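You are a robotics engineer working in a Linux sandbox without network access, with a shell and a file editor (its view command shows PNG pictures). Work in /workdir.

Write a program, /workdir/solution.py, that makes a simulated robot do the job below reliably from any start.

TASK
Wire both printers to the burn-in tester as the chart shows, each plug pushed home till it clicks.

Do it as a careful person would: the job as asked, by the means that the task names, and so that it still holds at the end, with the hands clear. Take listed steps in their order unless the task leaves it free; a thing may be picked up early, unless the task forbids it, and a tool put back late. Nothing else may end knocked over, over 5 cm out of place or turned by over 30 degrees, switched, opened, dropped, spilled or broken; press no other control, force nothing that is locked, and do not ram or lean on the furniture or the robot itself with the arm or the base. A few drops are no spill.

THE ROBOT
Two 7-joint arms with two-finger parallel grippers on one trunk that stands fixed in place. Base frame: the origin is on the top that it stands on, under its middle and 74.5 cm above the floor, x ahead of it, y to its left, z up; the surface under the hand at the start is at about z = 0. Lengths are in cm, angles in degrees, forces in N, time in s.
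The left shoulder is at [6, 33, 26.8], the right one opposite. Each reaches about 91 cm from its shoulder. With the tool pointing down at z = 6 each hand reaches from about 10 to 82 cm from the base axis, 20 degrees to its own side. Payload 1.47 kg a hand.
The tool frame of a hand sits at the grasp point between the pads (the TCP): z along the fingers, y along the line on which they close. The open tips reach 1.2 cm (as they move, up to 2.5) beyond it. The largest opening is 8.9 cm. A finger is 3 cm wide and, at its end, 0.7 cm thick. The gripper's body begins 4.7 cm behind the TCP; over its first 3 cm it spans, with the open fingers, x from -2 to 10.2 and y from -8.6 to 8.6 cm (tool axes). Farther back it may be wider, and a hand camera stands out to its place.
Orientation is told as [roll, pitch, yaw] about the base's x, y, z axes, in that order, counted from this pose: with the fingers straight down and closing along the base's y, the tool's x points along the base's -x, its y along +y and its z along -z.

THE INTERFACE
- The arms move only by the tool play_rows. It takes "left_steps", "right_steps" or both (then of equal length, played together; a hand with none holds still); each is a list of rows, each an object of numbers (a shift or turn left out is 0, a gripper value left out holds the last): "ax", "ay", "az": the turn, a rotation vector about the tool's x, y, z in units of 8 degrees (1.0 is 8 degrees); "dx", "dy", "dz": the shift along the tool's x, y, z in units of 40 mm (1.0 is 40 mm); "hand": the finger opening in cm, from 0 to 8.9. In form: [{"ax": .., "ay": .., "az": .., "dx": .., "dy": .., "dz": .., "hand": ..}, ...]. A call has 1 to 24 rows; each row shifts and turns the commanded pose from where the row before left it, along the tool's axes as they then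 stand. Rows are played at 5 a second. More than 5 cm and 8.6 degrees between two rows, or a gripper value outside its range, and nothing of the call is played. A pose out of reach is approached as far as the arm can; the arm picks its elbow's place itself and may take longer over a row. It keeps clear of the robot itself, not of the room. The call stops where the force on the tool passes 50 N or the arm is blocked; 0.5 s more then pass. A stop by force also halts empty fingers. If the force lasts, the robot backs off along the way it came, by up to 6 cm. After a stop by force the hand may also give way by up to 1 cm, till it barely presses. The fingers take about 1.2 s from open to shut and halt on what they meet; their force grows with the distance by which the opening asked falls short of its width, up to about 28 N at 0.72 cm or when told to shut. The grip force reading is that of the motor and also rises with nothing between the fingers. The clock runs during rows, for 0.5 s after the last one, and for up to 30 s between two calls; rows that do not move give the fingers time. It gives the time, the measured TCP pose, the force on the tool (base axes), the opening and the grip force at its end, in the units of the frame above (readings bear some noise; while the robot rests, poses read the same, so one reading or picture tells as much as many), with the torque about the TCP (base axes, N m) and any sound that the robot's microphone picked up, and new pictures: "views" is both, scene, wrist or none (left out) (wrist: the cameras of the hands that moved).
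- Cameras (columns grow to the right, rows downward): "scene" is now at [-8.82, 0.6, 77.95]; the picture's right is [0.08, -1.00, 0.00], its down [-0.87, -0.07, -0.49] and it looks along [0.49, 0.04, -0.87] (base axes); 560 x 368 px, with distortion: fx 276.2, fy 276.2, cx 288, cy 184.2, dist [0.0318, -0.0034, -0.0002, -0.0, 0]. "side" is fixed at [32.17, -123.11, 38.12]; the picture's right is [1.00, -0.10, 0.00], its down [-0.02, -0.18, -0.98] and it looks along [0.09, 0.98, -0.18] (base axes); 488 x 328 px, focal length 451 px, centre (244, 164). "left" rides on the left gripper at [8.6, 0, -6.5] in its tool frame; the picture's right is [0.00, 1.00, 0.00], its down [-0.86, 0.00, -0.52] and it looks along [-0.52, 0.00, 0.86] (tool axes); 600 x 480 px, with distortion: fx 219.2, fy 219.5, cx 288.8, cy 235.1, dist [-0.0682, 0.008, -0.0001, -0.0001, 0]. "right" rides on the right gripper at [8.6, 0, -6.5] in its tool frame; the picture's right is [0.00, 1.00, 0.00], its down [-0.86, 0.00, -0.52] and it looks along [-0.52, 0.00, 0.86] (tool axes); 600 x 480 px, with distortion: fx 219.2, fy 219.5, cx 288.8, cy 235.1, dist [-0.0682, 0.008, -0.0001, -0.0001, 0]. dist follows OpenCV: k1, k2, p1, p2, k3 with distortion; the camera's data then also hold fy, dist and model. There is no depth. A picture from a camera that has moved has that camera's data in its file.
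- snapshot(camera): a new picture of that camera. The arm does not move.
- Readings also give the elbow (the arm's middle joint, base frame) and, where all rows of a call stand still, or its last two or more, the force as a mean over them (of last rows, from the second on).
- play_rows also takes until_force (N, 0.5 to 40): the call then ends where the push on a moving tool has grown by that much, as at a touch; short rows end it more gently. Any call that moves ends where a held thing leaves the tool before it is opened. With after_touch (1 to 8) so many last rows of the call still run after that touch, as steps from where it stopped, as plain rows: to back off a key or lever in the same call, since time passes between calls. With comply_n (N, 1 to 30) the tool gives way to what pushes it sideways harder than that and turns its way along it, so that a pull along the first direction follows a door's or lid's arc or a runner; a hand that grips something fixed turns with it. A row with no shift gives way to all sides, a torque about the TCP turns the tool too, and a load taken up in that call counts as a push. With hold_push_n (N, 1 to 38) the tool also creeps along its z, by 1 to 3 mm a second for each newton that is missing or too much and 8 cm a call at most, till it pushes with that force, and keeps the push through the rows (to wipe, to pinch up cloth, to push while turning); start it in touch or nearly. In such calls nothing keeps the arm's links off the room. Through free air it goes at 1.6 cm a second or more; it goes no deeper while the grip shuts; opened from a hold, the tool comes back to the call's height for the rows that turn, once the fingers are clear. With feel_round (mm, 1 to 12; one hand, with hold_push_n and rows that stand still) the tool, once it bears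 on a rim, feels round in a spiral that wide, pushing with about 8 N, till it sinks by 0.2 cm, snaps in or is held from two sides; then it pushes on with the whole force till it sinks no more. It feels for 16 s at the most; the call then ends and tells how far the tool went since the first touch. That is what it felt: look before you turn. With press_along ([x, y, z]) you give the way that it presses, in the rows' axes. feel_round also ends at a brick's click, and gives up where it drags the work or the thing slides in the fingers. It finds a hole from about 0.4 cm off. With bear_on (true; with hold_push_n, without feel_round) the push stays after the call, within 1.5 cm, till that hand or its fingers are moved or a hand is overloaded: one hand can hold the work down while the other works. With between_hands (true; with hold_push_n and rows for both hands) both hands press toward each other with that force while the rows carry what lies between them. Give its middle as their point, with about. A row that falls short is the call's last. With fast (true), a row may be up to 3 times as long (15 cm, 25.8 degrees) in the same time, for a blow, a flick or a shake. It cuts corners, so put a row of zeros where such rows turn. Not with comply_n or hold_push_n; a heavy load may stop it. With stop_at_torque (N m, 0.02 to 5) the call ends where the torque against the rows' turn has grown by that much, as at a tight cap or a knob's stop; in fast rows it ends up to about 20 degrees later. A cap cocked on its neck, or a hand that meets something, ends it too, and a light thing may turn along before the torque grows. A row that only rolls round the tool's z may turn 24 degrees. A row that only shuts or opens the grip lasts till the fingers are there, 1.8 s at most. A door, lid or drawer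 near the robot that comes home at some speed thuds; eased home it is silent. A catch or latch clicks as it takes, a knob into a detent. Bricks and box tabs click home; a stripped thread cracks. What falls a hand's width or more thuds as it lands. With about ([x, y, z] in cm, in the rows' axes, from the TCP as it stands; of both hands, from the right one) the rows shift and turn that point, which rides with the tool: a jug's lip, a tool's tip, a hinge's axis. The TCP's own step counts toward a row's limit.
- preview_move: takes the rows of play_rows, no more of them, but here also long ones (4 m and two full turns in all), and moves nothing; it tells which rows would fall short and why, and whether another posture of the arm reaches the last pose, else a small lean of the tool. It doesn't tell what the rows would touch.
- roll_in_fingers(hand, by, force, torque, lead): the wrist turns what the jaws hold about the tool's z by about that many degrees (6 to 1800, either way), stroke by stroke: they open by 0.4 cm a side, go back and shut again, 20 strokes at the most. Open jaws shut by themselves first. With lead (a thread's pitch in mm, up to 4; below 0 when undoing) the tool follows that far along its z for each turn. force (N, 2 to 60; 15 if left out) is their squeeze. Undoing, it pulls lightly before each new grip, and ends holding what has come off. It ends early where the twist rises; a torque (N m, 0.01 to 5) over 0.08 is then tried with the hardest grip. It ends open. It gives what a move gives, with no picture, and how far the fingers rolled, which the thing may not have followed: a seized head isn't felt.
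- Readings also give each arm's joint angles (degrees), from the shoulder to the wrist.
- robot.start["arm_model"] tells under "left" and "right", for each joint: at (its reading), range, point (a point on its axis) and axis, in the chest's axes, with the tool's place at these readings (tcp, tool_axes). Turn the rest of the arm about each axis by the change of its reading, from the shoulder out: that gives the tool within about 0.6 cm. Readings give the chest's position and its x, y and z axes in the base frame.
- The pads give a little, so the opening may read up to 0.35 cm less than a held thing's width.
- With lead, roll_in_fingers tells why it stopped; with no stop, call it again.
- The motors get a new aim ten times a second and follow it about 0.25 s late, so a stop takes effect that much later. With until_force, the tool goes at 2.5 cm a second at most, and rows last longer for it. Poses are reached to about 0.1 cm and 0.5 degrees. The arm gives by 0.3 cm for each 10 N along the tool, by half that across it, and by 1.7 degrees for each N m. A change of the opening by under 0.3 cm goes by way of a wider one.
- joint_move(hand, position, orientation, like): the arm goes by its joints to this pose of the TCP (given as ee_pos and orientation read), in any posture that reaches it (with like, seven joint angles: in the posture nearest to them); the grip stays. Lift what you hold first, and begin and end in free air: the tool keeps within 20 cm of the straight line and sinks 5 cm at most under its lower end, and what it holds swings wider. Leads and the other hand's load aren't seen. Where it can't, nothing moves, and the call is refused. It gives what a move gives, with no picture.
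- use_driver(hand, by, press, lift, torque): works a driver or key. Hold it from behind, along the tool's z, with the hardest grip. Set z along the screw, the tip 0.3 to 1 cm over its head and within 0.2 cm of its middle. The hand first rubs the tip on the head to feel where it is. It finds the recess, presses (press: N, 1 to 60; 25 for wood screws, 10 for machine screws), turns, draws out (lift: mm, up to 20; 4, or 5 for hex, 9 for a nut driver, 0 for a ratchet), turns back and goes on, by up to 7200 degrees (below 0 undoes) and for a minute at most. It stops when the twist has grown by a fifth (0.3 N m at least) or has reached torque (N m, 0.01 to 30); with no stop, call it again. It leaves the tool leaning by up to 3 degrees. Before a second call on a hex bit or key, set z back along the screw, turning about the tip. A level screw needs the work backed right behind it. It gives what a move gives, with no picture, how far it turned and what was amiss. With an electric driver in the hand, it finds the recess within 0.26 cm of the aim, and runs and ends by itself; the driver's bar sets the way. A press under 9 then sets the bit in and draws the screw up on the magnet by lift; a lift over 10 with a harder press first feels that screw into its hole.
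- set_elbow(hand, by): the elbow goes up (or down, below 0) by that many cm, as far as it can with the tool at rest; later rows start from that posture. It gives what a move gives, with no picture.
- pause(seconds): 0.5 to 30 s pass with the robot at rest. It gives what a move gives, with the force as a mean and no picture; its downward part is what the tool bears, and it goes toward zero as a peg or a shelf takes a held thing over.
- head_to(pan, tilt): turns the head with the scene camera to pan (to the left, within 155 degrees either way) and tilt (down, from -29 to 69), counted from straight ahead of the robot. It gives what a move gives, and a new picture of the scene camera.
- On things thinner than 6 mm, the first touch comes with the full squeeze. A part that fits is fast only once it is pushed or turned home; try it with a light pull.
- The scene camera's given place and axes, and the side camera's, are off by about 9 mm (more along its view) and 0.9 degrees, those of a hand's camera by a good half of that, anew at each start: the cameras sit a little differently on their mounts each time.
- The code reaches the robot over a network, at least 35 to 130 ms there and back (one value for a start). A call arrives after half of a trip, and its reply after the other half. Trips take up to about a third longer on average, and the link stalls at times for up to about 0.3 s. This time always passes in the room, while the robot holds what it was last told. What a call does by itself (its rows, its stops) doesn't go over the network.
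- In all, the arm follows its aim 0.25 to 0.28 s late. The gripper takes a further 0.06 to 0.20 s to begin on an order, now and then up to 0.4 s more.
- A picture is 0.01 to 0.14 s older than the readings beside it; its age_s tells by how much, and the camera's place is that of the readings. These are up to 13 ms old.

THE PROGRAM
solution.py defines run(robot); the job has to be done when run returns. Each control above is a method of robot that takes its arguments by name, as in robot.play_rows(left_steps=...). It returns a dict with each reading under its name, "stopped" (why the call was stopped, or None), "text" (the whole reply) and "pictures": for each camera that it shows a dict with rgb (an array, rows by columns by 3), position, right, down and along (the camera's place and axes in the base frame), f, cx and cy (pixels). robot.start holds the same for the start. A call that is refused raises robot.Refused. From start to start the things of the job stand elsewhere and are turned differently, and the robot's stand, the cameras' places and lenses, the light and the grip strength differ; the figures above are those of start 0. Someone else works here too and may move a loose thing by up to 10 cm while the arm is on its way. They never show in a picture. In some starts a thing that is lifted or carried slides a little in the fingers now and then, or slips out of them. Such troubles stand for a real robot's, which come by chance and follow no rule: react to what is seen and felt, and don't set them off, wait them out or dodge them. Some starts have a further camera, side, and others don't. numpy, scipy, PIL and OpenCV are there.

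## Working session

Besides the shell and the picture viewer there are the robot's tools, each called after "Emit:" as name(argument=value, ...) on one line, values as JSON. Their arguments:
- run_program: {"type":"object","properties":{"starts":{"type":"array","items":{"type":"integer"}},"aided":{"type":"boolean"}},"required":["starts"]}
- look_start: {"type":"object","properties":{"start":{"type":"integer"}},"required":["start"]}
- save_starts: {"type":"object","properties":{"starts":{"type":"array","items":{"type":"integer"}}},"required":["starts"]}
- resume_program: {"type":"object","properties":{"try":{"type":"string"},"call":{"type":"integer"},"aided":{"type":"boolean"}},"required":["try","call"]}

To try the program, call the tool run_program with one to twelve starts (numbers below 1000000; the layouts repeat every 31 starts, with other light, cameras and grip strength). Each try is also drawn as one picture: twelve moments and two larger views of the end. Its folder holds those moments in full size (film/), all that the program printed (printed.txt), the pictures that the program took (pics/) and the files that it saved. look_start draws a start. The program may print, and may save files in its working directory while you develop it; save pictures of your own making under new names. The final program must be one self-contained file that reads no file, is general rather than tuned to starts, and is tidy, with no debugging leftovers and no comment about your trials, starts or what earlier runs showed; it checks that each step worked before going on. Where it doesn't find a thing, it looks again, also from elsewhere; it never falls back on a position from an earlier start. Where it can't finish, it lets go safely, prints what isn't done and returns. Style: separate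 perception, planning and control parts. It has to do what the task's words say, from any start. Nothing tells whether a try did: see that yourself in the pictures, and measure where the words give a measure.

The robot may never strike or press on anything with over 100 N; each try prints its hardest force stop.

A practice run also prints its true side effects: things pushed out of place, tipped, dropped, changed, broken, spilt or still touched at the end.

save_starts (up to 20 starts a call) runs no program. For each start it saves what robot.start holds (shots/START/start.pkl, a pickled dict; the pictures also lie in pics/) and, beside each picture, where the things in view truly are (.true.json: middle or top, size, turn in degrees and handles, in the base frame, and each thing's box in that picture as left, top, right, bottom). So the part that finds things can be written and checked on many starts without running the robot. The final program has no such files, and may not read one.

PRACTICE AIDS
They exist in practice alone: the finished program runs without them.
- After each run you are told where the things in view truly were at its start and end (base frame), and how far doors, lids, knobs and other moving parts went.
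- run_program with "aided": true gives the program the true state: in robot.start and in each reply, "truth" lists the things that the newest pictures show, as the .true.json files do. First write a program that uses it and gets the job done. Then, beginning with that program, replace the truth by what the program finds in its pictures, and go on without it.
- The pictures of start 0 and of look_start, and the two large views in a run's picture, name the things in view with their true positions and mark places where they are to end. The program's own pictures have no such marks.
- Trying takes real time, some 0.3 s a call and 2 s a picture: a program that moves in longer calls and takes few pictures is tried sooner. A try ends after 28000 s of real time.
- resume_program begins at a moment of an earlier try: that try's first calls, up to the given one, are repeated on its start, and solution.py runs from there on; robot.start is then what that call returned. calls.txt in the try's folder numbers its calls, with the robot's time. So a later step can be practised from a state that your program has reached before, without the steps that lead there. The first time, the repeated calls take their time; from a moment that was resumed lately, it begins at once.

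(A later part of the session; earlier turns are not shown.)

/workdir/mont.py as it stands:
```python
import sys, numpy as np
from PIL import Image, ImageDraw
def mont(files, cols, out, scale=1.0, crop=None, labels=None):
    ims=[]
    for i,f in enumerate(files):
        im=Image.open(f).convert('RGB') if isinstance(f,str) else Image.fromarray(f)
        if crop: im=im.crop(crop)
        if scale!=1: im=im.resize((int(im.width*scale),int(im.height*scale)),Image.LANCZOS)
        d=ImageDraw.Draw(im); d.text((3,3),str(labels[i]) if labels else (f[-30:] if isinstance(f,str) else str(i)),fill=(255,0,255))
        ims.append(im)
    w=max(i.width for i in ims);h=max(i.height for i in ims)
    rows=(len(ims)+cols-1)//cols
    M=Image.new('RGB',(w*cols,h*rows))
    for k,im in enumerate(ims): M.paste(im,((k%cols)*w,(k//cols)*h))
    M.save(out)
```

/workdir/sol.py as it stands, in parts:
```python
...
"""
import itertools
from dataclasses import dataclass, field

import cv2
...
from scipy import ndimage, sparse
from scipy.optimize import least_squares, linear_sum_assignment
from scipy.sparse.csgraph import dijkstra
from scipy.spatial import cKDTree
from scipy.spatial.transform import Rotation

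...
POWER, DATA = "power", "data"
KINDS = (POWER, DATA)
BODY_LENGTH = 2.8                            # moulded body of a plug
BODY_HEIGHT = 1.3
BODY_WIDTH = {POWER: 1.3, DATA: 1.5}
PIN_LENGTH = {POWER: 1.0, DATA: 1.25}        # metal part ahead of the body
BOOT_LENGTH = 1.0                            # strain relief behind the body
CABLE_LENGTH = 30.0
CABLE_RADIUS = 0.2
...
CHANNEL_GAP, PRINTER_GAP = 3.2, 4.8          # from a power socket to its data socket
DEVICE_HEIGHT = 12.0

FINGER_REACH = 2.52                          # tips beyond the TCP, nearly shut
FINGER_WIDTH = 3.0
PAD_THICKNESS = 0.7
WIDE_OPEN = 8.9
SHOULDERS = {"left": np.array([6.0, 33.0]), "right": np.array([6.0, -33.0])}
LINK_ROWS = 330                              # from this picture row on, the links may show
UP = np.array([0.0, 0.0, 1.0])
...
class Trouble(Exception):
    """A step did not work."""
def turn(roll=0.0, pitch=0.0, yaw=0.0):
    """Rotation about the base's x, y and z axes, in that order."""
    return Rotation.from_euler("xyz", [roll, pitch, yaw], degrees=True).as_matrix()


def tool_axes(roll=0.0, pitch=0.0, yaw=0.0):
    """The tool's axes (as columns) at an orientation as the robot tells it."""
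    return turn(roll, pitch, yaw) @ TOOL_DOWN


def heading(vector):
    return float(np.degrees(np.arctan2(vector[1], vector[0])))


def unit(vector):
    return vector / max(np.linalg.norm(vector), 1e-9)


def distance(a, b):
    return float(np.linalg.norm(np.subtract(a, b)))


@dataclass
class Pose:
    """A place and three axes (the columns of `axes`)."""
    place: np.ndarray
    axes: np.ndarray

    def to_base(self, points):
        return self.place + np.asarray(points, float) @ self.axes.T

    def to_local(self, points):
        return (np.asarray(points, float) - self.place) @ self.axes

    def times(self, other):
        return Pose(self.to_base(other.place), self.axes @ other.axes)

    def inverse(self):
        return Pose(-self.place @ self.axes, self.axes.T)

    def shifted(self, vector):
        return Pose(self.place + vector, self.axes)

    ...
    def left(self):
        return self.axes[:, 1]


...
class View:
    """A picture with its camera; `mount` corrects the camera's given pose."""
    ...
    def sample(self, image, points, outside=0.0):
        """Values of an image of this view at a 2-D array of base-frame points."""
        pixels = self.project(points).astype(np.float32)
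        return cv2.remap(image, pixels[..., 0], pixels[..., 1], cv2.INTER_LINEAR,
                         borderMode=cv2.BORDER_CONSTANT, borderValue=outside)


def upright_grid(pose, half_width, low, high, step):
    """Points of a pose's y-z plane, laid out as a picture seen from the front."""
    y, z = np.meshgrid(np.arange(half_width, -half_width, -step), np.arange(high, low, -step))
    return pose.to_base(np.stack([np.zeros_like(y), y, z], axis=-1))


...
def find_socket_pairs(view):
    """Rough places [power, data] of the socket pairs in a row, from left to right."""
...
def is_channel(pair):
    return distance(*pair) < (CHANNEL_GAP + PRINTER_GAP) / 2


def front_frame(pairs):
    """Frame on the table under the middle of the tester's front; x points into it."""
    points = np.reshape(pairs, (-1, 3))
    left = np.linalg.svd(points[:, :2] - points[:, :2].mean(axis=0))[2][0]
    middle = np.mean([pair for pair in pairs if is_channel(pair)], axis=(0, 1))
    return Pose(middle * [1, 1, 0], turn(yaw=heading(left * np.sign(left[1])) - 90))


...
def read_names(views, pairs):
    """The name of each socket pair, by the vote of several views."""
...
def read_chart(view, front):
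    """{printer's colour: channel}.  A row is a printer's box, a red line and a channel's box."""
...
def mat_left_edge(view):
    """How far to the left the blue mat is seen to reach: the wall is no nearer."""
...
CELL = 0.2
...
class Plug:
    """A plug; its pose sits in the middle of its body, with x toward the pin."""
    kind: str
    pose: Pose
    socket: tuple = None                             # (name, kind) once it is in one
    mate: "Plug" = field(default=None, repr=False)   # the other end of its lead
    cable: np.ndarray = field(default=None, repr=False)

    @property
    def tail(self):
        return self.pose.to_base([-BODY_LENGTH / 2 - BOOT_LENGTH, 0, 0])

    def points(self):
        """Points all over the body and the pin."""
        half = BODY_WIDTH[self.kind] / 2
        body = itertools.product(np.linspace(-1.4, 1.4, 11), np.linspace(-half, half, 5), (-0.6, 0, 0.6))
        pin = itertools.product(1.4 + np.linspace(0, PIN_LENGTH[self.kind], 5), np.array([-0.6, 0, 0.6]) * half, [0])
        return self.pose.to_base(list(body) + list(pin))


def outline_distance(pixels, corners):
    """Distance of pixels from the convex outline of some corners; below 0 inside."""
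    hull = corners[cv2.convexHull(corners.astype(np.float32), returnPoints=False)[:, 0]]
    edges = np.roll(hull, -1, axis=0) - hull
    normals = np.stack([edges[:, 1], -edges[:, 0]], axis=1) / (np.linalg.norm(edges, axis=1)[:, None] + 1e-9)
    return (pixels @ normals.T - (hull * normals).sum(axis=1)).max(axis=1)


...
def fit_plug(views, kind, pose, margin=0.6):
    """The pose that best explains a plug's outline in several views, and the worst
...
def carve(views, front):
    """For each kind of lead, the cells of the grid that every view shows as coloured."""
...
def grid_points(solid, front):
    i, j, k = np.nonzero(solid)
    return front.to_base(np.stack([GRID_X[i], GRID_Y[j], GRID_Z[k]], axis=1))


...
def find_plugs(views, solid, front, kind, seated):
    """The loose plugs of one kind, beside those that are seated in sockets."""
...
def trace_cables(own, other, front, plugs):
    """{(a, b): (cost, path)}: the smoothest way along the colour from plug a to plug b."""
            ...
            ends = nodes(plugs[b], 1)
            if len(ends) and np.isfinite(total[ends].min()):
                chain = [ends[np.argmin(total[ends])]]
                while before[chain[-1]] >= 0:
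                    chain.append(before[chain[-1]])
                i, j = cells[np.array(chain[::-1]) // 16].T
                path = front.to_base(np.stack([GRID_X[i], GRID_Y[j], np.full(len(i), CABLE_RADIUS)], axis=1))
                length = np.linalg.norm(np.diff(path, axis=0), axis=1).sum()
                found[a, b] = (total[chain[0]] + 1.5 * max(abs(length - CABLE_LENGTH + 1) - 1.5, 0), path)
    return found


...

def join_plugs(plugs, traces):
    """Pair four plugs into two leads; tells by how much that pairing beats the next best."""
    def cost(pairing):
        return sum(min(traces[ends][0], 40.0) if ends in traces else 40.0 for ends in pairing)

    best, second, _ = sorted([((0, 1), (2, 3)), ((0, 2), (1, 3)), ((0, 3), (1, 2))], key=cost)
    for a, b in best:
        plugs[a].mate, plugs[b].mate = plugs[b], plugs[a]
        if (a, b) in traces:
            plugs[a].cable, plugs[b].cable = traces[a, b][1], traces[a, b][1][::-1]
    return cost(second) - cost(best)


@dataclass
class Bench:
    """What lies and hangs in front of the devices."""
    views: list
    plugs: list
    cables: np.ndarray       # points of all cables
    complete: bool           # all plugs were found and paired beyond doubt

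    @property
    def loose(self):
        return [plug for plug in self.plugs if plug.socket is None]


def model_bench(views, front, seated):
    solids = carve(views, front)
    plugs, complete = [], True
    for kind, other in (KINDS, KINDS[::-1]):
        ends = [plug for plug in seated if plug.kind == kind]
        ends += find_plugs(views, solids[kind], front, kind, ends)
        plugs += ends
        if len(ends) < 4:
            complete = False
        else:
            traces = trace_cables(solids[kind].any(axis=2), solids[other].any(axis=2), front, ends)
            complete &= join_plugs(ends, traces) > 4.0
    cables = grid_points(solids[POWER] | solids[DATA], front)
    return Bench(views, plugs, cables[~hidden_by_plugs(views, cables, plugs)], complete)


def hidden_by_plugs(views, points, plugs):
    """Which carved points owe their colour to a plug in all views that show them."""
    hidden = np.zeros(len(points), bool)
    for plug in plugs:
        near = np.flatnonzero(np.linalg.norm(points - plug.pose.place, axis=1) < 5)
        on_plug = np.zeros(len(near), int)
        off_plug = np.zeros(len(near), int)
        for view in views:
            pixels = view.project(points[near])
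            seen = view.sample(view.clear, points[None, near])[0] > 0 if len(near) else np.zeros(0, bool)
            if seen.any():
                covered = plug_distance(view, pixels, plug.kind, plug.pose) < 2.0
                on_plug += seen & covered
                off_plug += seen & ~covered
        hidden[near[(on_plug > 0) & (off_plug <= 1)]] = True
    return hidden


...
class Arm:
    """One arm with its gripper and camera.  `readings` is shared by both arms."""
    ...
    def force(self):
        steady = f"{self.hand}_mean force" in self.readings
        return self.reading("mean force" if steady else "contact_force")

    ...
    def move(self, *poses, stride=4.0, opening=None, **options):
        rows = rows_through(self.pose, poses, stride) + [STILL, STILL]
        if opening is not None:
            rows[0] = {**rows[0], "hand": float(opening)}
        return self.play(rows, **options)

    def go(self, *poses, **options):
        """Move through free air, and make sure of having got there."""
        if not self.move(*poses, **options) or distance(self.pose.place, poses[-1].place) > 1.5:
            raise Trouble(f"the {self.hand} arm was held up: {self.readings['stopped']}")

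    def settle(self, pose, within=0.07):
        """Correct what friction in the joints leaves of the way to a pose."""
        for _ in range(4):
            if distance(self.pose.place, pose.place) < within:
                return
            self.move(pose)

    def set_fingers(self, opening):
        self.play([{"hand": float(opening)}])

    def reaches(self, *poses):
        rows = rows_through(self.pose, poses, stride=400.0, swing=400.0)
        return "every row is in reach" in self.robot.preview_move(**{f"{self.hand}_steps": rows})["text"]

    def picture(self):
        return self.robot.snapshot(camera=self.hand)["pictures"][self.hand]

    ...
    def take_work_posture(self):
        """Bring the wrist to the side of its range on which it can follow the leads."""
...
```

```bash
cd /workdir; 
python3 - <<'E'
import re
p='src/a_head.py'; s=open(p).read()
s=s.replace("CABLE_LENGTH = 30.0","CABLE_LENGTH = 33.5")
s=s.replace("PAD_THICKNESS = 0.7\nWIDE_OPEN = 8.9\n","PAD_THICKNESS = 0.7\n")
open(p,'w').write(s)
p='src/c_leads.py'; s=open(p).read()
s=s.replace("abs(length - CABLE_LENGTH + 1)","abs(length - CABLE_LENGTH)")
i=s.index("def join_plugs"); j=s.index("def hidden_by_plugs")
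s=s[:i]+'''def join_plugs(plugs, traces):
    """Pair up to four plugs into two leads, and tell whether that pairing is beyond doubt."""
    def cost(pairing):
        return sum(min(traces[ends][0], 40.0) if ends in traces else 40.0 for ends in pairing)

    best, second, _ = sorted([((0, 1), (2, 3)), ((0, 2), (1, 3)), ((0, 3), (1, 2))], key=cost)
    leads = []
    for a, b in best:
        ends = [plugs[i] if i < len(plugs) else None for i in (a, b)]
        leads.append(Lead(ends, traces[a, b][1] if (a, b) in traces else None))
    return leads, cost(second) - cost(best) > 4.0


@dataclass
class Bench:
    """What lies and hangs in front of the devices."""
    views: list
    plugs: list
    leads: dict              # the two leads of each kind
    sure: dict               # for each kind, whether its plugs are paired beyond doubt
    cables: np.ndarray       # points of all cables

    @property
    def complete(self):
        return len(self.plugs) == 8 and all(self.sure.values())


def seated_plugs(views, homes):
    """The plugs that are seen right home in their sockets; `homes` is {socket: pose}."""
    plugs = []
    for (name, kind), home in homes.items():
        pose, missing = fit_plug(views, kind, home)
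        if missing < 0.35 and np.abs(home.to_local(pose.place)).max() < 0.45:
            plugs.append(Plug(kind, pose, (name, kind)))
    return plugs


def model_bench(views, front, homes):
    solids, seated = carve(views, front), seated_plugs(views, homes)
    plugs, leads, sure = [], {}, {}
    for kind, other in (KINDS, KINDS[::-1]):
        ends = [plug for plug in seated if plug.kind == kind]
        ends += find_plugs(views, solids[kind], front, kind, ends)
        traces = trace_cables(solids[kind].any(axis=2), solids[other].any(axis=2), front, ends)
        leads[kind], sure[kind] = join_plugs(ends, traces)
        plugs += ends
    cables = grid_points(solids[POWER] | solids[DATA], front)
    return Bench(views, plugs, leads, sure, cables[~hidden_by_plugs(views, cables, plugs)])


def still_coloured(views, points):
    """Which points none of the views shows bare."""
    kept = np.ones(len(points), bool)
    for view in views if len(points) else []:
        colour = cv2.dilate(view.colour[POWER] + view.colour[DATA], np.ones((5, 5), np.uint8))
        kept &= view.sample(np.where(view.clear > 0, colour, np.float32(1)), points[None], outside=1.0)[0] > 0.22
    return kept


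'''+s[j:]
s=s.replace('''@dataclass
class Plug:''','''@dataclass(eq=False)
class Plug:''')
s=s.replace('''    socket: tuple = None                             # (name, kind) once it is in one
    mate: "Plug" = field(default=None, repr=False)   # the other end of its lead
    cable: np.ndarray = field(default=None, repr=False)
''','''    socket: tuple = None     # (name, kind) once it is home in one
''')
s=s.replace('''def outline_distance(''','''@dataclass
class Lead:
    ends: list               # its two plugs; None for one that is not found
    cable: np.ndarray        # its course from the first to the second, if traced


def outline_distance(''',1)
open(p,'w').write(s)
p='src/a_head.py'; s=open(p).read()
s=s.replace("from dataclasses import dataclass, field","from dataclasses import dataclass\nfrom functools import lru_cache")
open(p,'w').write(s)
E
cat > src/d_plan.py <<'E'
# ----------------------------------------------------------------------------
# Planning: how to take hold of a plug
# ----------------------------------------------------------------------------

LEAN = 10.0                  # of the tool, away from the pin: keeps its body off the devices
TIP_HEIGHT = 0.12            # of the fingers' lowest corner over a held plug's underside
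SHOULDER_MARGIN = 0.35       # of the fingers behind the front of a held plug's body
CARRY_HEIGHT = 6.8           # of a carried plug: clear of the leads that hang in sockets


def hold_on(pose):
    """Where the tool stands when it holds a plug that has this pose."""
    corner = turn(pitch=-LEAN) @ [FINGER_WIDTH / 2, 0, -FINGER_REACH]
    heel = turn(pitch=-LEAN) @ [-FINGER_WIDTH / 2, 0, -FINGER_REACH]
    place = [BODY_LENGTH / 2 - SHOULDER_MARGIN - corner[0], 0, TIP_HEIGHT - BODY_HEIGHT / 2 - heel[2]]
    return pose.times(Pose(np.array(place), tool_axes(pitch=-LEAN)))


def levelled(pose):
    """A plug's pose without its roll, and without a pitch that is only noise."""
    pitch = -np.degrees(np.arcsin(pose.ahead[2]))
    if abs(pitch) < 5 and pose.place[2] < BODY_HEIGHT / 2 + 0.15:
        return Pose(np.r_[pose.place[:2], BODY_HEIGHT / 2], turn(yaw=heading(pose.ahead)))
    return Pose(pose.place, turn(pitch=np.clip(pitch, -25, 25), yaw=heading(pose.ahead)))


def hand_outline(opening):
    """Corners of the fingers, the links, the body and the camera, in the tool's frame."""
    half, edge = opening / 2, FINGER_WIDTH / 2
    sections = [(edge, half + PAD_THICKNESS, FINGER_REACH), (edge, half + 2.0, -1.0),
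                (edge, 5.8, -4.5), (edge, 6.5, -7.5), (3.0, 2.5, -7.7)]
    return np.array([(i * x, j * y, z) for x, y, z in sections for i in (-1, 1) for j in (-1, 1)]
                    + [(10.5, j * 2.5, -4.7) for j in (-1, 1)])


def clear_of_devices(tool, opening, front):
    depth, side, height = front.to_local(tool.to_base(hand_outline(opening))).T
    return not np.any((depth > -0.25) & (np.abs(side) < ROW_HALF_WIDTH) & (height < DEVICE_HEIGHT + 0.5))


def above_table(tool, opening):
    lowest = tool.to_base(hand_outline(opening))[:, 2].min()
    return tool.shifted(max(TIP_HEIGHT - lowest, 0) * UP)


@dataclass
class Grasp:
    """The open fingers come down to `landing` and slide from there to `tool`."""
    tool: Pose
    landing: Pose
    opening: float
    twist: float             # of the tool against the plug, which the fingers turn into line
    cost: float

    def raised(self, height):
        return self.landing.shifted(-height * self.landing.axes[:, 2])


def covered_area(points):
    """The area of the ground plan that some points of the grid take up."""
    return len(np.unique(np.rint(points[:, :2] / CELL), axis=0)) * CELL ** 2


def in_way_of_fingers(tool, opening, points, margin=0.2):
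    """Which points lie under a finger, and which between the fingers, as they come down."""
    x, y, z = tool.to_local(points).T
    thickness = np.where(z > FINGER_REACH - 1.3, PAD_THICKNESS, 2 * PAD_THICKNESS)
    passed = (np.abs(x) < FINGER_WIDTH / 2 + margin) & (z < FINGER_REACH + 0.45)
    between = passed & (np.abs(y) < opening / 2 - margin)
    return passed & ~between & (np.abs(y) < opening / 2 + thickness + margin), between


def grasp_cost(plug, tool, landing, opening, cables, bodies):
    """How much the cables and the other plugs' bodies hinder a grasp."""
    hanging = cables[:, 2] > 1.0
    beside = np.abs(plug.pose.to_local(cables)[:, 1]) > 0.45
    under, between = in_way_of_fingers(landing, opening, cables)
    swept, pinched = in_way_of_fingers(tool, opening, cables)
    above = cables[:, 2] > plug.pose.place[2] + 0.7
    cost = (1.5 * covered_area(cables[hanging & under | above & between])
            + 0.35 * covered_area(cables[~hanging & (under | pinched & beside)])
            + 0.12 * covered_area(cables[swept & ~under]))
    for pose in (landing, Pose((landing.place + tool.place) / 2, tool.axes), tool):
        cost += 1.5 * covered_area(bodies[np.logical_or(*in_way_of_fingers(pose, opening, bodies))])
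    return cost


def plan_grasps(plug, plugs, cables, front):
    """The best grasp of a plug for each twist of the tool, the cheapest first."""
    def near(points):
        return points[np.linalg.norm(points - plug.pose.place, axis=1) < 10]

    cables = near(cables)
    bodies = near(np.concatenate([np.zeros((0, 3))] + [other.points() for other in plugs if other is not plug]))
    pose, grasps = levelled(plug.pose), []
    for twist in (0, -13, 13, -26, 26):
        options = []
        for play, slide in itertools.product((1.2, 0.7, 2.0), (0, -1, 1, -2, 2, -3, 3, -4, 4, -5.5, 5.5)):
            opening = BODY_WIDTH[plug.kind] + play + 4 * abs(np.sin(np.radians(twist)))
            tool = above_table(hold_on(Pose(pose.place, turn(yaw=twist) @ pose.axes)), opening)
            landing = tool.shifted(slide * turn(yaw=heading(pose.ahead))[:, 0])
            if clear_of_devices(tool, opening, front) and clear_of_devices(landing, opening, front):
                cost = (grasp_cost(plug, tool, landing, opening, cables, bodies)
                        + 0.1 * abs(slide) + 0.025 * abs(twist) + 0.1 * abs(play - 1.2))
                options.append(Grasp(tool, landing, opening, twist, cost))
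        grasps += sorted(options, key=lambda grasp: grasp.cost)[:1]
    return sorted(grasps, key=lambda grasp: grasp.cost)


def carry_route(start, home, kind, front):
    """Poses of a held plug on its way from `start` to a stand above the front of its socket."""
    route = []
    tip = front.to_local(start.to_base([BODY_LENGTH / 2 + PIN_LENGTH[kind], 0, 0]))
    if tip[0] > -0.6:
        start = start.shifted(-(tip[0] + 1.0) * front.ahead)
        route.append(start)
    lifted = start.shifted((CARRY_HEIGHT - start.place[2]) * UP)
    route.append(lifted)
    depth = front.to_local(lifted.place)[0]
    if depth > -7 and abs(heading(lifted.ahead @ front.axes)) > 15:
        route.append(lifted.shifted(-(7 + depth) * front.ahead))
    stand = home.shifted(-(PIN_LENGTH[kind] + 1.8) * home.ahead)
    return route + [stand.shifted((CARRY_HEIGHT - stand.place[2]) * UP)]


def elbow_clear_of_wall(tool, wall):
    """Whether the left elbow, which swings out as the wrist draws in, stays off the wall."""
    wrist = tool.to_base([0, 0, -23])[:2]
    swing = np.interp(distance(wrist, SHOULDERS["left"]), [20, 35, 45], [22, 13, 5])
    return max(SHOULDERS["left"][1] + swing, wrist[1], tool.place[1] + 3) + 8 < wall


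# ----------------------------------------------------------------------------
# Planning: which plug goes where, and which goes first
# ----------------------------------------------------------------------------

def assign_sockets(bench, wiring, homes):
    """{plug: socket}: seated plugs stay, and the others keep their order from left to right."""
    def cost(targets):
        return sum(1e6 * (plug.socket not in (None, socket)) + distance(plug.pose.place, homes[socket].place) ** 2
                   for plug, socket in targets.items())

    targets = {}
    for kind, leads in bench.leads.items():
        ends = leads[0].ends + leads[1].ends
        options = [{plug: (name, kind) for plug, name in zip(ends, first + second) if plug}
                   for one, other in itertools.permutations(wiring.items())
                   for first in (one, one[::-1]) for second in (other, other[::-1])]
        targets.update(min(options, key=cost))
    return targets


def cable_course(a, b):
    """Roughly how a cable runs between two plugs with these poses."""
    t = np.linspace(0, 1, 40)[:, None]
    tails = [pose.to_base([-BODY_LENGTH / 2 - BOOT_LENGTH, 0, 0]) for pose in (a, b)]
    for pull in np.arange(1.0, 30.0):
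        course = ((1 - t) ** 3 * tails[0] + 3 * t * (1 - t) ** 2 * (tails[0] - pull * a.ahead)
                  + t ** 3 * tails[1] + 3 * t ** 2 * (1 - t) * (tails[1] - pull * b.ahead))
        if np.linalg.norm(np.diff(course, axis=0), axis=1).sum() > CABLE_LENGTH:
            break
    return course


def burial(plug, course):
    """How badly a cable would hang over a plug, from 0 to 1."""
    apart = np.linalg.norm(course[:, :2] - plug.pose.place[:2], axis=1)
    return float(np.max(np.clip((course[:, 2] - 0.8) / 2, 0.15, 1) * np.exp(-(apart / 3.0) ** 2)))


def later_burials(bench, targets, homes):
    """For each plug still to be moved, the least burial of the others if it goes first."""
    todo = [plug for plug, socket in targets.items() if plug.socket != socket]
    leads = [lead.ends for pair in bench.leads.values() for lead in pair if None not in lead.ends]

    @lru_cache(maxsize=None)
    def burials(ends, moved):
        course = cable_course(*[homes[targets[end]] if end in moved else end.pose for end in ends])
        return {plug: 0.0 if plug in ends else burial(plug, course) for plug in todo}

    @lru_cache(maxsize=None)
    def rest(moved):
        return min((sum(burials(tuple(ends), moved.intersection(ends))[plug] for ends in leads)
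                    + rest(moved | {plug}) for plug in todo if plug not in moved), default=0.0)

    return {plug: rest(frozenset([plug])) for plug in todo}


@dataclass
class Step:
    plug: Plug
    socket: tuple
    grasps: list
    cost: float


def plan_steps(bench, wiring, homes, front, failures):
    """The moves that could come next, the most promising first."""
    targets = assign_sockets(bench, wiring, homes)
    taken = {plug.socket for plug in bench.plugs}
    steps = []
    for plug, later in later_burials(bench, targets, homes).items():
        socket = targets[plug]
        grasps = plan_grasps(plug, bench.plugs, bench.cables, front)
        if grasps and socket not in taken:
            is_first = all(other.socket is None for other in bench.plugs if other.kind == plug.kind)
            doubt = 0.0 if bench.sure[plug.kind] or is_first else 5.0
            cost = (grasps[0].cost + later + doubt + 0.6 * failures[socket]
                    + 0.03 * (socket[0] in wiring) + 10.0 * (plug.socket is not None))
            steps.append(Step(plug, socket, grasps, cost))
    return sorted(steps, key=lambda step: step.cost)


E
python3 - <<'E'
p='/workdir/src/a_head.py'; s=open(p).read()
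s=s.replace("DEVICE_HEIGHT = 12.0\n","DEVICE_HEIGHT = 12.0\nROW_HALF_WIDTH = 29.5                        # of the tester with a printer on each side\n")
s=s.replace("import itertools\n","import itertools\nfrom collections import Counter\n")
s=s.replace("from scipy.optimize import least_squares, linear_sum_assignment","from scipy.optimize import least_squares").replace("from scipy.spatial import cKDTree\n","")
open(p,'w').write(s)
E
cat > src/f_job.py <<'E'
# ----------------------------------------------------------------------------
# Control: the job
# ----------------------------------------------------------------------------

# Tool poses as (x, y, z, roll, pitch, yaw); all but the first looks are in the front frame.
FIRST_LOOKS = [(27, -4, 20, 0, -30, 0), (24, 4, 16, 0, -25, 0), (24, -12, 16, 0, -25, 0), (22, -4, 22, 0, -30, 0)]
CALIBRATION_VIEWS = [(-14, 0, 18, 0, -30, 0), (-10, -9, 10, 0, -15, 30), (-8, -19, 9, 0, -28, 0),
                     (-9, 0, 10, 25, -20, 0), (-9, 0, 10, -25, -20, 0), (-10, 9, 10, 0, -15, -30),
                     (-8, 19, 9, 0, -28, 0), (-10, 0, 10, 0, 15, 0), (-7, 0, 12, 0, -45, 0)]
CHART_VIEWS = [(-4, 0, 26, 0, -70, 0), (-6, -8, 22, 0, -75, 10), (-8, 6, 28, 0, -65, -8)]
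SURVEY_VIEWS = [(-3, 22, 18.5, 0, 25, 0), (-13, 7, 21, 0, 12, 0), (-13, -7, 21, 0, 12, 0), (-3, -22, 18.5, 0, 25, 0)]
WIDER_VIEWS = [(-13, 18, 21, 20, 12, 0), (-3, 0, 18.5, 0, 25, 0), (-13, -22, 21, -20, 12, 0)]
TRAVEL_HEIGHT = 17.0
MOST_ROUNDS = 30


def pose_of(values):
    return Pose(np.array(values[:3], float), tool_axes(*values[3:]))


class Job:
    """Works one plug at a time: survey the bench, choose a plug, connect it."""

    def __init__(self, robot):
        self.robot = robot
        readings = dict(robot.start)
        self.left, self.right = Arm(robot, "left", readings), Arm(robot, "right", readings)
        self.wall = mat_left_edge(View(robot.start["pictures"]["scene"]))
        self.working = self.right
        self.front = self.names = self.wiring = None
        self.clicked = set()
        self.failures = Counter()

    # -- getting to know the station ------------------------------------------

    def prepare(self):
        self.right.take_work_posture()
        self.left.go(pose_of((46, max(self.left.pose.place[1], 18), 26, 0, 0, 0)))
        for look in FIRST_LOOKS:
            self.right.go(pose_of(look))
            pairs = find_socket_pairs(View(self.right.picture()))
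            if [is_channel(pair) for pair in pairs] == [False, True, True, True, False]:
                break
        else:
            raise Trouble("the sockets of the tester and the printers are not found")
        self.front = front_frame(pairs)
        self.park(self.left)
        views = self.calibrate(self.right, pairs)
        self.front = front_frame(self.right.calibration.pairs)
        self.names = read_names(views, self.right.calibration.pairs)
        if set(self.names) != {"black", "white", "A", "B", "C"}:
            raise Trouble(f"the labels of the sockets are unclear: {self.names}")
        self.wiring = self.read_wiring()

    def allowed(self, arm, *poses):
        clear = arm is self.right or all(elbow_clear_of_wall(pose, self.wall) for pose in poses)
        return clear and arm.reaches(*poses)

    def calibrate(self, arm, pairs):
        """Find where this arm's camera sits, and where the sockets are to it."""
        pictures = []
        for shift in ([0, 0, 0], [-1.5, 3, 1]):
            for values in CALIBRATION_VIEWS:
                pose = self.front.times(pose_of(values).shifted(shift))
                if self.allowed(arm, pose):
                    arm.go(pose)
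                    pictures.append(arm.picture())
            found = calibrate(pictures, pairs)
            if found.error < 0.5 and found.fewest >= 2:
                arm.calibration = found
                return [View(picture, found.mount) for picture in pictures]
        raise Trouble(f"the {arm.hand} camera does not see the sockets well enough")

    def read_wiring(self):
        for values in CHART_VIEWS:
            pose = self.front.times(pose_of(values))
            if self.right.reaches(pose):
                self.right.go(pose)
                wiring = read_chart(self.right.look(), self.front)
                if wiring:
                    return wiring
        self.park(self.right)
        reply = self.robot.head_to(pan=heading(self.front.to_base([23, 0, 0])), tilt=45)
        wiring = read_chart(View(reply["pictures"]["scene"]), self.front)
        if not wiring:
            raise Trouble("the chart cannot be read")
        return wiring

    def homes(self, arm):
        """{socket: the pose of a plug that is home in it}, as this arm measures them."""
        return {(name, kind): Pose(place, self.front.axes).shifted(-BODY_LENGTH / 2 * self.front.ahead)
                for name, pair in zip(self.names, arm.calibration.pairs) for kind, place in zip(KINDS, pair)}

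    # -- moving about -----------------------------------------------------------

    def travel(self, arm, goal, **options):
        """Go to a pose over the top of the devices."""
        def high(pose):
            return pose.shifted(max(TRAVEL_HEIGHT - pose.place[2], 0) * UP)

        arm.go(high(arm.pose), high(goal), goal, **options)

    def park(self, arm):
        place = [50, self.front.place[1] + 41] if arm is self.left else [46, self.front.place[1] - 42]
        self.travel(arm, pose_of((*place, 18, 0, 0, 0 if arm is self.left else -20)), opening=3.0)

    def take_over(self, arm):
        if arm is not self.working:
            self.park(self.working)
            self.working = arm

    # -- looking at the leads ---------------------------------------------------

    def look_from(self, stations):
        views = []
        for values in sorted(stations, key=lambda values: values[1], reverse=self.right.pose.place[1] > self.front.place[1]):
            poses = (self.front.times(pose_of(values).shifted([0, -back, 0])) for back in (0, 4, 8, 12))
            pose = next((pose for pose in poses if self.right.reaches(pose)), None)
            if pose is not None:
                self.travel(self.right, pose, opening=3.0)
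                views.append(self.right.look())
        return views

    def survey(self):
        self.take_over(self.right)
        homes = {socket: home for socket, home in self.homes(self.right).items() if socket in self.clicked}
        bench = model_bench(self.look_from(SURVEY_VIEWS), self.front, homes)
        if not bench.complete:
            second = model_bench(self.look_from(SURVEY_VIEWS + WIDER_VIEWS), self.front, homes)
            bench = max(second, bench, key=lambda model: len(model.plugs) + sum(model.sure.values()))
        return bench

    # -- one plug ---------------------------------------------------------------

    def can_connect(self, arm, grasp, step):
        home = self.homes(self.right)[step.socket]
        route = carry_route(grasp.tool.times(HELD), home, step.plug.kind, self.front)
        beyond = home.shifted(1.5 * unit(np.r_[home.place[:2] - SHOULDERS[arm.hand], 0]))
        return self.allowed(arm, grasp.raised(7), grasp.landing, grasp.tool, *map(hold_on, route + [beyond]))

    def choose_arm(self, step):
        """An arm that can make this move, and the twists of the tool with which it can."""
        for slack in (0.2, np.inf):
            for arm in (self.right, self.left):
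                grasps = [grasp for grasp in step.grasps if grasp.cost <= step.grasps[0].cost + slack
                          and (arm is self.right or elbow_clear_of_wall(grasp.tool, self.wall))]
                if grasps:
                    self.take_over(arm)
                    arm.take_work_posture()
                    grasps = [grasp for grasp in grasps if self.can_connect(arm, grasp, step)]
                if grasps:
                    if arm.calibration is None:
                        self.calibrate(arm, self.right.calibration.pairs)
                        raise Trouble("time has passed since the survey")
                    return arm, grasps
        raise Trouble("neither arm reaches the plug and its socket")

    def look_closely(self, arm, step, grasps, bench):
        """Measure the plug anew from just above it, and plan the grasp on that."""
        kind, views = step.plug.kind, []
        over = Grasp(grasps[0].tool, grasps[0].tool, grasps[0].opening, 0, 0)
        self.travel(arm, over.raised(9), opening=3.5)
        views.append(arm.look())
        arm.go(over.raised(5.2))
        views.append(arm.look())
        pose, missing = fit_plug(views, kind, step.plug.pose)
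        if missing > 0.25 or distance(pose.place, step.plug.pose.place) > 1.0:
            raise Trouble("the plug is no longer where it was")
        plug = Plug(kind, pose)
        near = bench.cables[np.linalg.norm(bench.cables - pose.place, axis=1) < 10]
        others = [other for other in bench.plugs if other is not step.plug]
        twists = [grasp.twist for grasp in grasps]
        for grasp in plan_grasps(plug, others, near[still_coloured(views, near)], self.front):
            if grasp.twist in twists:
                return plug, grasp
        raise Trouble("there is no room for the fingers at the plug")

    def pick(self, arm, plug, grasp):
        """Take hold of a plug; gives its pose in the tool's frame."""
        arm.go(grasp.raised(5.0), opening=grasp.opening)
        arm.settle(grasp.raised(5.0), within=0.12)
        if not arm.move(grasp.landing, grasp.tool, stride=0.5, until_force=9):
            raise Trouble("the fingers met something on their way to the plug")
        arm.settle(grasp.tool, within=0.1)
        arm.set_fingers(0)
        if abs(arm.width - BODY_WIDTH[plug.kind]) > 0.3:
            raise Trouble(f"the fingers closed to {arm.width:.1f} cm, which is not on the plug")
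        along, _, down = arm.pose.to_local(levelled(plug.pose).place)
        return Pose(np.array([along, 0.0, down]), HELD.axes)

    def push_home(self, arm, kind, goal):
        """Push the held plug in, with the tool bound for `goal`, till it clicks."""
        ahead = self.front.ahead
        start = goal.shifted(-(PIN_LENGTH[kind] + 0.6) * ahead)
        arm.go(start, stride=1.5)
        arm.settle(start)
        arm.heard = ""
        arm.move(goal.shifted(0.5 * ahead), stride=0.13, until_force=18)
        if "snap" not in arm.heard:
            raise Trouble("the plug did not click home")

    def let_go(self, arm):
        arm.set_fingers(max(arm.width + 0.8, 2.0))
        arm.move(arm.pose.shifted(-3 * arm.pose.axes[:, 2]), arm.pose.shifted(-6 * arm.pose.axes[:, 2]), stride=1.5)

    def connect(self, step, bench):
        arm, grasps = self.choose_arm(step)
        plug, grasp = self.look_closely(arm, step, grasps, bench)
        home = self.homes(arm)[step.socket]
        try:
            held = self.pick(arm, plug, grasp)
            self.clicked.discard(step.plug.socket)
            before = arm.look()
            route = [pose.times(held.inverse()) for pose in carry_route(grasp.landing.times(held), home, plug.kind, self.front)]
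            arm.go(grasp.landing, *route, stride=2.0, until_force=12)
            after = arm.look()
            self.push_home(arm, plug.kind, home.times(held.inverse()))
            self.clicked.add(step.socket)
        finally:
            self.let_go(arm)

    # -- the whole ----------------------------------------------------------------

    def wire(self):
        """Connect plugs till a survey shows each lead in the sockets that the chart names."""
        homes = self.homes(self.right)
        for _ in range(MOST_ROUNDS):
            bench = self.survey()
            targets = assign_sockets(bench, self.wiring, homes)
            if sum(plug.socket == socket for plug, socket in targets.items()) == 8:
                return
            steps = plan_steps(bench, self.wiring, homes, self.front, self.failures)
            if not steps:
                raise Trouble("no plug that is left can be found and gripped")
            try:
                self.connect(steps[0], bench)
            except Trouble as trouble:
                self.failures[steps[0].socket] += 1
                print(f"{' '.join(steps[0].socket)}: {trouble}; looking again")
        raise Trouble("too many attempts failed")

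    def missing(self):
        names = [name for route in self.wiring.items() for name in route] if self.wiring else []
        return [f"{name} {kind}" for name in names for kind in KINDS if (name, kind) not in self.clicked]


def run(robot):
    job = Job(robot)
    try:
        job.prepare()
        job.wire()
        print("Both printers are wired as the chart shows:", job.wiring)
    except (Trouble, robot.Refused) as trouble:
        print(f"Not finished: {trouble}. Sockets without a plug: {', '.join(job.missing()) or 'not known'}.")
E
python3 - <<'E'
p='/workdir/src/d_plan.py'; s=open(p).read()
s=s.replace('''def levelled(pose):''','''HELD = hold_on(Pose(np.zeros(3), np.eye(3))).inverse()      # a held plug in the tool's frame


def levelled(pose):''')
open(p,'w').write(s)
E
cat > dev_tail.py <<'E'


# ---- development only ----
import pickle, time, functools
np.set_printoptions(precision=2, suppress=True, linewidth=200)
LOG=[]
def _pics(views): return [dict(p={k:v for k,v in w.picture.items()},clear=np.packbits(w.clear>0),pose=(w.pose.place,w.pose.axes)) for w in views]
def _wrap(cls,name,after):
    f=getattr(cls,name)
    @functools.wraps(f)
    def g(self,*a,**k):
        try: r=f(self,*a,**k)
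        except Trouble as t:
            after(self,t,*a); raise
        after(self,r,*a); return r
    setattr(cls,name,g)
def _t(job): return 't%.0f'%job.right.readings['time']
def _st(arm): return '%s %s F%s w%.2f %s %s'%(arm.hand[0],arm.pose.place,arm.force.round(1),arm.width,arm.readings.get('stopped') or '',arm.heard)
def _prep(job,r):
    print(_t(job),'prepare',job.front.place if job.front else None,job.names,job.wiring,'wall',job.wall)
    global JOB; JOB=job
def _cal(job,r,arm,pairs):
    c=arm.calibration
    if c: print('cal',arm.hand,c.mount,'err %.2f'%c.error,c.fewest,'z %.2f x %.2f y %.2f'%(c.pairs[...,2].mean(),c.pairs[...,0].mean(),c.pairs[...,1].mean()))
_mb=model_bench
N=[0]
def model_bench(views,front,homes):
    b=_mb(views,front,homes); N[0]+=1
    pickle.dump(dict(views=_pics(views),front=(front.place,front.axes),homes={k:(v.place,v.axes) for k,v in JOB.homes(JOB.right).items()},clicked=list(homes),wiring=JOB.wiring),open('survey%02d.pkl'%N[0],'wb'))
    print(_t(JOB),'survey',N[0],len(views),'views',len(b.plugs),'plugs',sum(p.socket is not None for p in b.plugs),'seated of',len(homes),'' if b.complete else b.sure)
    return b
def _arm(job,r,step): print(' step',step.socket,job.front.to_local(step.plug.pose.place),'yaw %.0f'%heading(step.plug.pose.ahead),'cost %.2f grasp %.2f'%(step.cost,step.grasps[0].cost), r if isinstance(r,Trouble) else r[0].hand)
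def _close(job,r,arm,step,*a):
    if isinstance(r,Trouble): return
    p,g=r; print('  close d',step.plug.pose.to_local(p.pose.place),'z %.2f pitch %.0f roll %.0f'%(p.pose.place[2],np.degrees(p.pose.ahead[2]),np.degrees(p.pose.left[2])),'open %.1f twist %d slide %.1f cost %.2f'%(g.opening,g.twist,(g.landing.place-g.tool.place)@p.pose.ahead,g.cost))
_wrap(Job,'prepare',_prep); _wrap(Job,'calibrate',_cal); _wrap(Job,'choose_arm',_arm); _wrap(Job,'look_closely',_close)
_wrap(Job,'pick',lambda j,r,arm,*a: print('  pick',_st(arm),r if isinstance(r,Trouble) else r.place-HELD.place))
_wrap(Job,'push_home',lambda j,r,arm,kind,goal: print('  push',_st(arm),'off',arm.pose.place-goal.place,r or ''))
_look=Arm.look
def look(self):
    v=_look(self)
    if self.width<1.9:
        LOG.append(dict(view=_pics([v])[0],tool=(self.pose.place,self.pose.axes),width=self.width,n=N[0])); pickle.dump(LOG,open('held.pkl','wb'))
    return v
Arm.look=look
E
cat > mk.sh <<'E'
cd /workdir; cat src/*.py > sol.py; cat sol.py dev_tail.py > solution.py
E
sh mk.sh; python3 -c "
from sol import *
print(HELD.inverse().place)
import pickle,glob,time
np.set_printoptions(precision=2,suppress=True)
for d in sorted(glob.glob('runs/009*'))[:3]:
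    D=pickle.load(open(d+'/D.pkl','rb')); c=D['c']; f=front_frame(c.pairs)
    vs=[View(p,c.mount) for p in D['survey']]
    for v in vs: v.clear[262:]=0
    b=model_bench(vs,f,{})
    homes={(name, kind): Pose(place, f.axes).shifted(-BODY_LENGTH / 2 * f.ahead) for name, pair in zip(['black','A','B','C','white'], c.pairs) for kind, place in zip(KINDS, pair)}
    t=time.time(); st=plan_steps(b,{'black':'B','white':'C'},homes,f,Counter()); print(d,b.complete,'%.1f'%(time.time()-t))
    for s in st: print('  ',s.socket,f.to_local(s.plug.pose.place),'%.2f %.2f'%(s.cost,s.grasps[0].cost),s.grasps[0].twist,s.grasps[0].opening,'%.1f'%distance(s.grasps[0].tool.place,s.grasps[0].landing.place))
"
```

```text
[-0.86480504  0.          2.2121878 ]
runs/009_start15 True 0.5
   ('C', 'data') [-10.73 -11.3    0.57] 0.13 0.00 0 2.7 0.0
   ('C', 'power') [-4.34  8.95  0.65] 0.14 0.00 0 2.5 0.0
   ('black', 'power') [-12.09  21.65   0.63] 0.16 0.00 0 2.5 0.0
   ('white', 'data') [ -9.44 -22.86   0.55] 0.16 0.00 0 2.7 0.0
   ('white', 'power') [-3.59 -2.61  0.62] 0.30 0.06 0 2.5 0.0
   ('black', 'data') [-4.29 12.63  0.65] 0.46 0.00 0 2.7 0.0
   ('B', 'data') [-3.61  1.06  0.65] 1.06 0.06 0 2.7 0.0
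   ('B', 'power') [-11.74   9.24   0.6 ] 1.24 0.08 0 2.5 0.0
runs/009_start20 True 0.5
   ('B', 'data') [-7.47 -7.74  0.61] 1.20 0.00 0 2.7 0.0
   ('white', 'data') [-16.51 -19.06   0.57] 1.23 0.00 0 2.7 0.0
   ('B', 'power') [-9.33 18.42  0.57] 1.34 0.00 0 2.5 0.0
   ('C', 'power') [-6.43 -2.03  0.61] 1.49 0.00 0 2.5 0.0
   ('black', 'power') [-11.28  29.91   0.51] 1.53 0.00 0 2.5 0.0
   ('white', 'power') [ -5.57 -13.62   0.61] 1.59 0.00 0 2.5 0.0
   ('black', 'data') [-12.54   1.78   0.6 ] 1.88 0.00 0 2.7 0.0
   ('C', 'data') [-16.81  -7.48   0.6 ] 1.94 0.34 0 2.7 2.0
runs/009_start21 True 0.5
   ('C', 'power') [-4.48 -4.82  0.65] 0.14 0.00 0 2.5 0.0
   ('white', 'data') [ -7.47 -23.04   0.65] 0.17 0.00 0 2.7 0.0
   ('black', 'power') [-7.49 30.93  0.6 ] 0.17 0.00 0 2.5 0.0
   ('C', 'data') [ -4.39 -11.88   0.66] 0.29 0.00 0 2.7 0.0
   ('white', 'power') [ -4.72 -16.39   0.64] 0.32 0.00 0 2.5 0.0
   ('B', 'data') [-8.51  2.08  0.64] 0.44 0.00 0 2.7 0.0
   ('B', 'power') [-6.37 19.4   0.62] 0.77 0.00 0 2.5 0.0
   ('black', 'data') [-9.95 13.58  0.63] 1.01 0.00 0 2.7 0.0
```

```bash
cd /workdir; cat > t3.py <<'E'
from sol import *
import pickle,glob
from mont import mont
ims=[]
for d in sorted(glob.glob('runs/009*')):
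    D=pickle.load(open(d+'/D.pkl','rb')); c=D['c']; front=front_frame(c.pairs); view=View(D['chart'])
    points = upright_grid(front.shifted(23 * front.ahead), 40, 13, 55, .1)
    rgb = view.sample(view.rgb, points)
    redness = (rgb[..., 0] - rgb[..., 1]) / (rgb[..., 0] + rgb[..., 1] + 20)
    redness -= ndimage.median_filter(redness, size=(25, 1))
    lines = cv2.morphologyEx((redness > 0.07).astype(np.uint8), cv2.MORPH_OPEN, np.ones((1, 30), np.uint8))
    print(d,read_chart(view,front),cv2.connectedComponentsWithStats(lines)[2][1:].tolist())
    rgb[lines>0]=[0,255,0]
    ims.append(rgb.astype(np.uint8)[:,150:650])
mont(ims,3,'v/a.png',scale=.8)
E
python3 t3.py
```

```text
runs/009_start15 {'black': 'B', 'white': 'C'} [[326, 236, 181, 8, 1172], [329, 331, 179, 7, 939]]
runs/009_start20 {'black': 'B', 'white': 'C'} [[302, 219, 179, 8, 1086], [305, 312, 175, 7, 952]]
runs/009_start21 None [[307, 231, 175, 7, 684], [361, 325, 62, 2, 118]]
runs/009_start24 None [[318, 219, 179, 6, 681], [381, 314, 68, 3, 126]]
runs/009_start25 {'black': 'B', 'white': 'C'} [[310, 236, 183, 9, 1238], [314, 331, 179, 9, 1186]]
runs/009_start5 None [[341, 232, 154, 7, 666], [338, 325, 52, 5, 223], [427, 327, 41, 3, 114]]
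```

View /workdir/v/a.png

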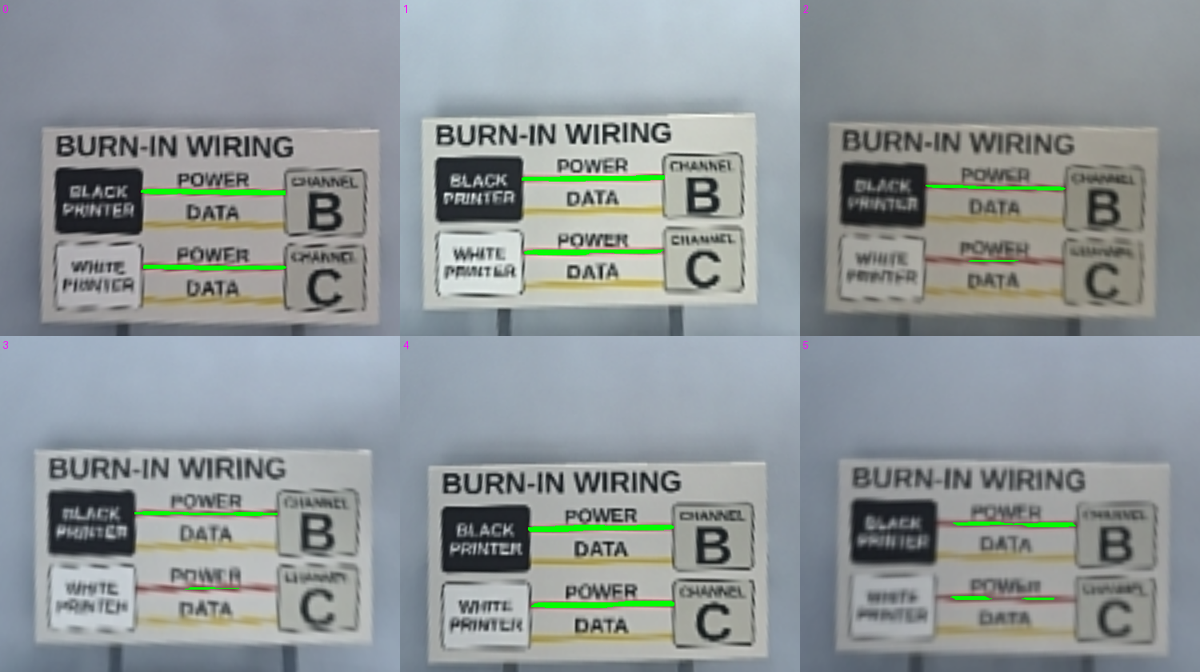

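Emit:
run_program(starts=[0])

```text
start 0: the program ran to its end; ended at 652 s after 522 calls; force stops 0; side effects: none; picture: runs/010_start0/film.png
truly, at the start (base frame, cm): red power lead middle [17.3, 13.7, 0.4]; red power plug middle [24.3, 22.5, 0.7], turned -69.0 degrees; red power plug middle [29.0, 12.2, 0.7], turned -71.0 degrees; yellow data lead middle [24.6, 11.1, 0.3]; yellow data plug middle [32.9, 19.4, 0.7], turned -75.0 degrees; yellow data plug middle [36.0, 8.2, 0.7], turned -75.0 degrees; red power lead middle [23.8, -6.7, 0.3]; red power plug middle [31.0, 2.4, 0.7], turned -68.0 degrees; red power plug middle [35.3, -8.4, 0.7], turned -68.0 degrees; yellow data lead middle [26.9, -22.2, 0.3]; yellow data plug middle [38.2, -19.0, 0.7], turned -104.0 degrees; yellow data plug middle [35.5, -30.2, 0.7], turned -104.0 degrees; white receipt printer middle [52.3, -18.5, 6.2], turned -90.0 degrees; black receipt printer middle [52.3, 24.5, 6.2], turned -90.0 degrees
truly, at the end (base frame, cm): red power lead middle [32.3, 17.7, 0.4]; red power plug middle [41.5, 27.5, 1.1], turned -76.0 degrees; red power plug middle [41.4, 6.0, 0.7], turned -120.0 degrees; yellow data lead middle [31.7, 13.1, 0.3]; yellow data plug middle [41.2, 22.2, 1.2], turned -85.0 degrees; yellow data plug middle [41.2, 2.3, 0.7], turned -109.0 degrees; red power lead middle [31.4, -9.1, 0.3]; red power plug middle [41.4, -2.4, 0.7], turned -83.0 degrees; red power plug middle [41.4, -15.9, 1.0], turned -102.0 degrees; yellow data lead middle [29.5, -21.4, 0.3]; yellow data plug middle [38.2, -18.9, 0.7], turned -104.0 degrees; yellow data plug middle [40.2, -21.5, 0.7], turned -67.0 degrees; black receipt printer middle [52.3, 24.5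, 6.2], turned -90.0 degrees; white receipt printer middle [52.3, -18.5, 6.2], turned -90.0 degrees
 lies on the row's line, as far along as the tool got  off [-1.27  0.1   0.02] the plug did not click home
black data: the plug did not click home; looking again
t495 survey 12 4 views 8 plugs 0 seated of 0 
 step ('C', 'power') [-2.86 -6.05  0.66] yaw -2 cost 0.85 grasp 0.00 right
  close d [-0.1  -0.01 -0.04] z 0.61 pitch 22 roll -2 open 2.5 twist 0 slide 0.0 cost 0.00
  pick r [39.36 -2.99  3.05] F[ 0.2 -0.  -0.1] w1.31   [0.45 0.   0.56]
  push r [41.14 -2.44  6.84] F[-1.6 -0.5  0.2] w1.31 stopped in row 18 (right hand): the force on the tool changed by as much as was asked; the commanded pose now lies on the row's line, as far along as the tool got  off [-0.81  0.1  -0.17] the plug did not click home
C power: the plug did not click home; looking again
t540 survey 13 4 views 8 plugs 0 seated of 0 
 step ('black', 'power') [-2.43 25.27  1.03] yaw 25 cost 0.95 grasp 0.00 right
  close d [-0.12  0.03 -0.03] z 0.98 pitch 27 roll 1 open 2.5 twist 0 slide 0.0 cost 0.00
  pick r [39.69 27.62  3.01] F[-0.1 -0.  -0.1] w1.33   [0.21 0.   0.35]
  push r [40.89 27.15  6.64] F[-15.5  -3.5   2.6] w1.28   off [-0.85  0.21 -0.15] the plug did not click home
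black power: the plug did not click home; looking again
t585 survey 14 4 views 8 plugs 0 seated of 0 
 step ('B', 'power') [-3.03  0.94  3.06] yaw -24 cost 1.61 grasp 0.33 right
B power: the plug is no longer where it was; looking again
t604 survey 15 4 views 8 plugs 0 seated of 0 
 step ('C', 'data') [ -5.68 -21.88   0.73] yaw -13 cost 1.91 grasp 0.96 right
  close d [ 0.   -0.01 -0.27] z 0.47 pitch 26 roll -4 open 2.2 twist 0 slide -2.7 cost 0.57
  pick r [ 33.53 -17.64   3.15] F[-0.8  0.2 -0.7] w2.16 stopped in row 11 (right hand): the force on the tool changed by as much as was asked; the commanded pose now lies on the row's line, as far along as the tool got  the fingers met something on their way to the plug
C data: the fingers met something on their way to the plug; looking again
t637 survey 16 4 views 8 plugs 0 seated of 0 
 step ('white', 'power') [ -2.36 -18.95   0.96] yaw -12 cost 1.76 grasp 0.00 the right arm was held up: None
white power: the right arm was held up: None; looking again
t646 survey 17 1 views 0 plugs 0 seated of 0 {'power': False, 'data': False}
t650 survey 18 1 views 0 plugs 0 seated of 0 {'power': False, 'data': False}
Not finished: no plug that is left can be found and gripped. Sockets without a plug: black power, black data, B power, B data, white power, white data, C power, C data.
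```

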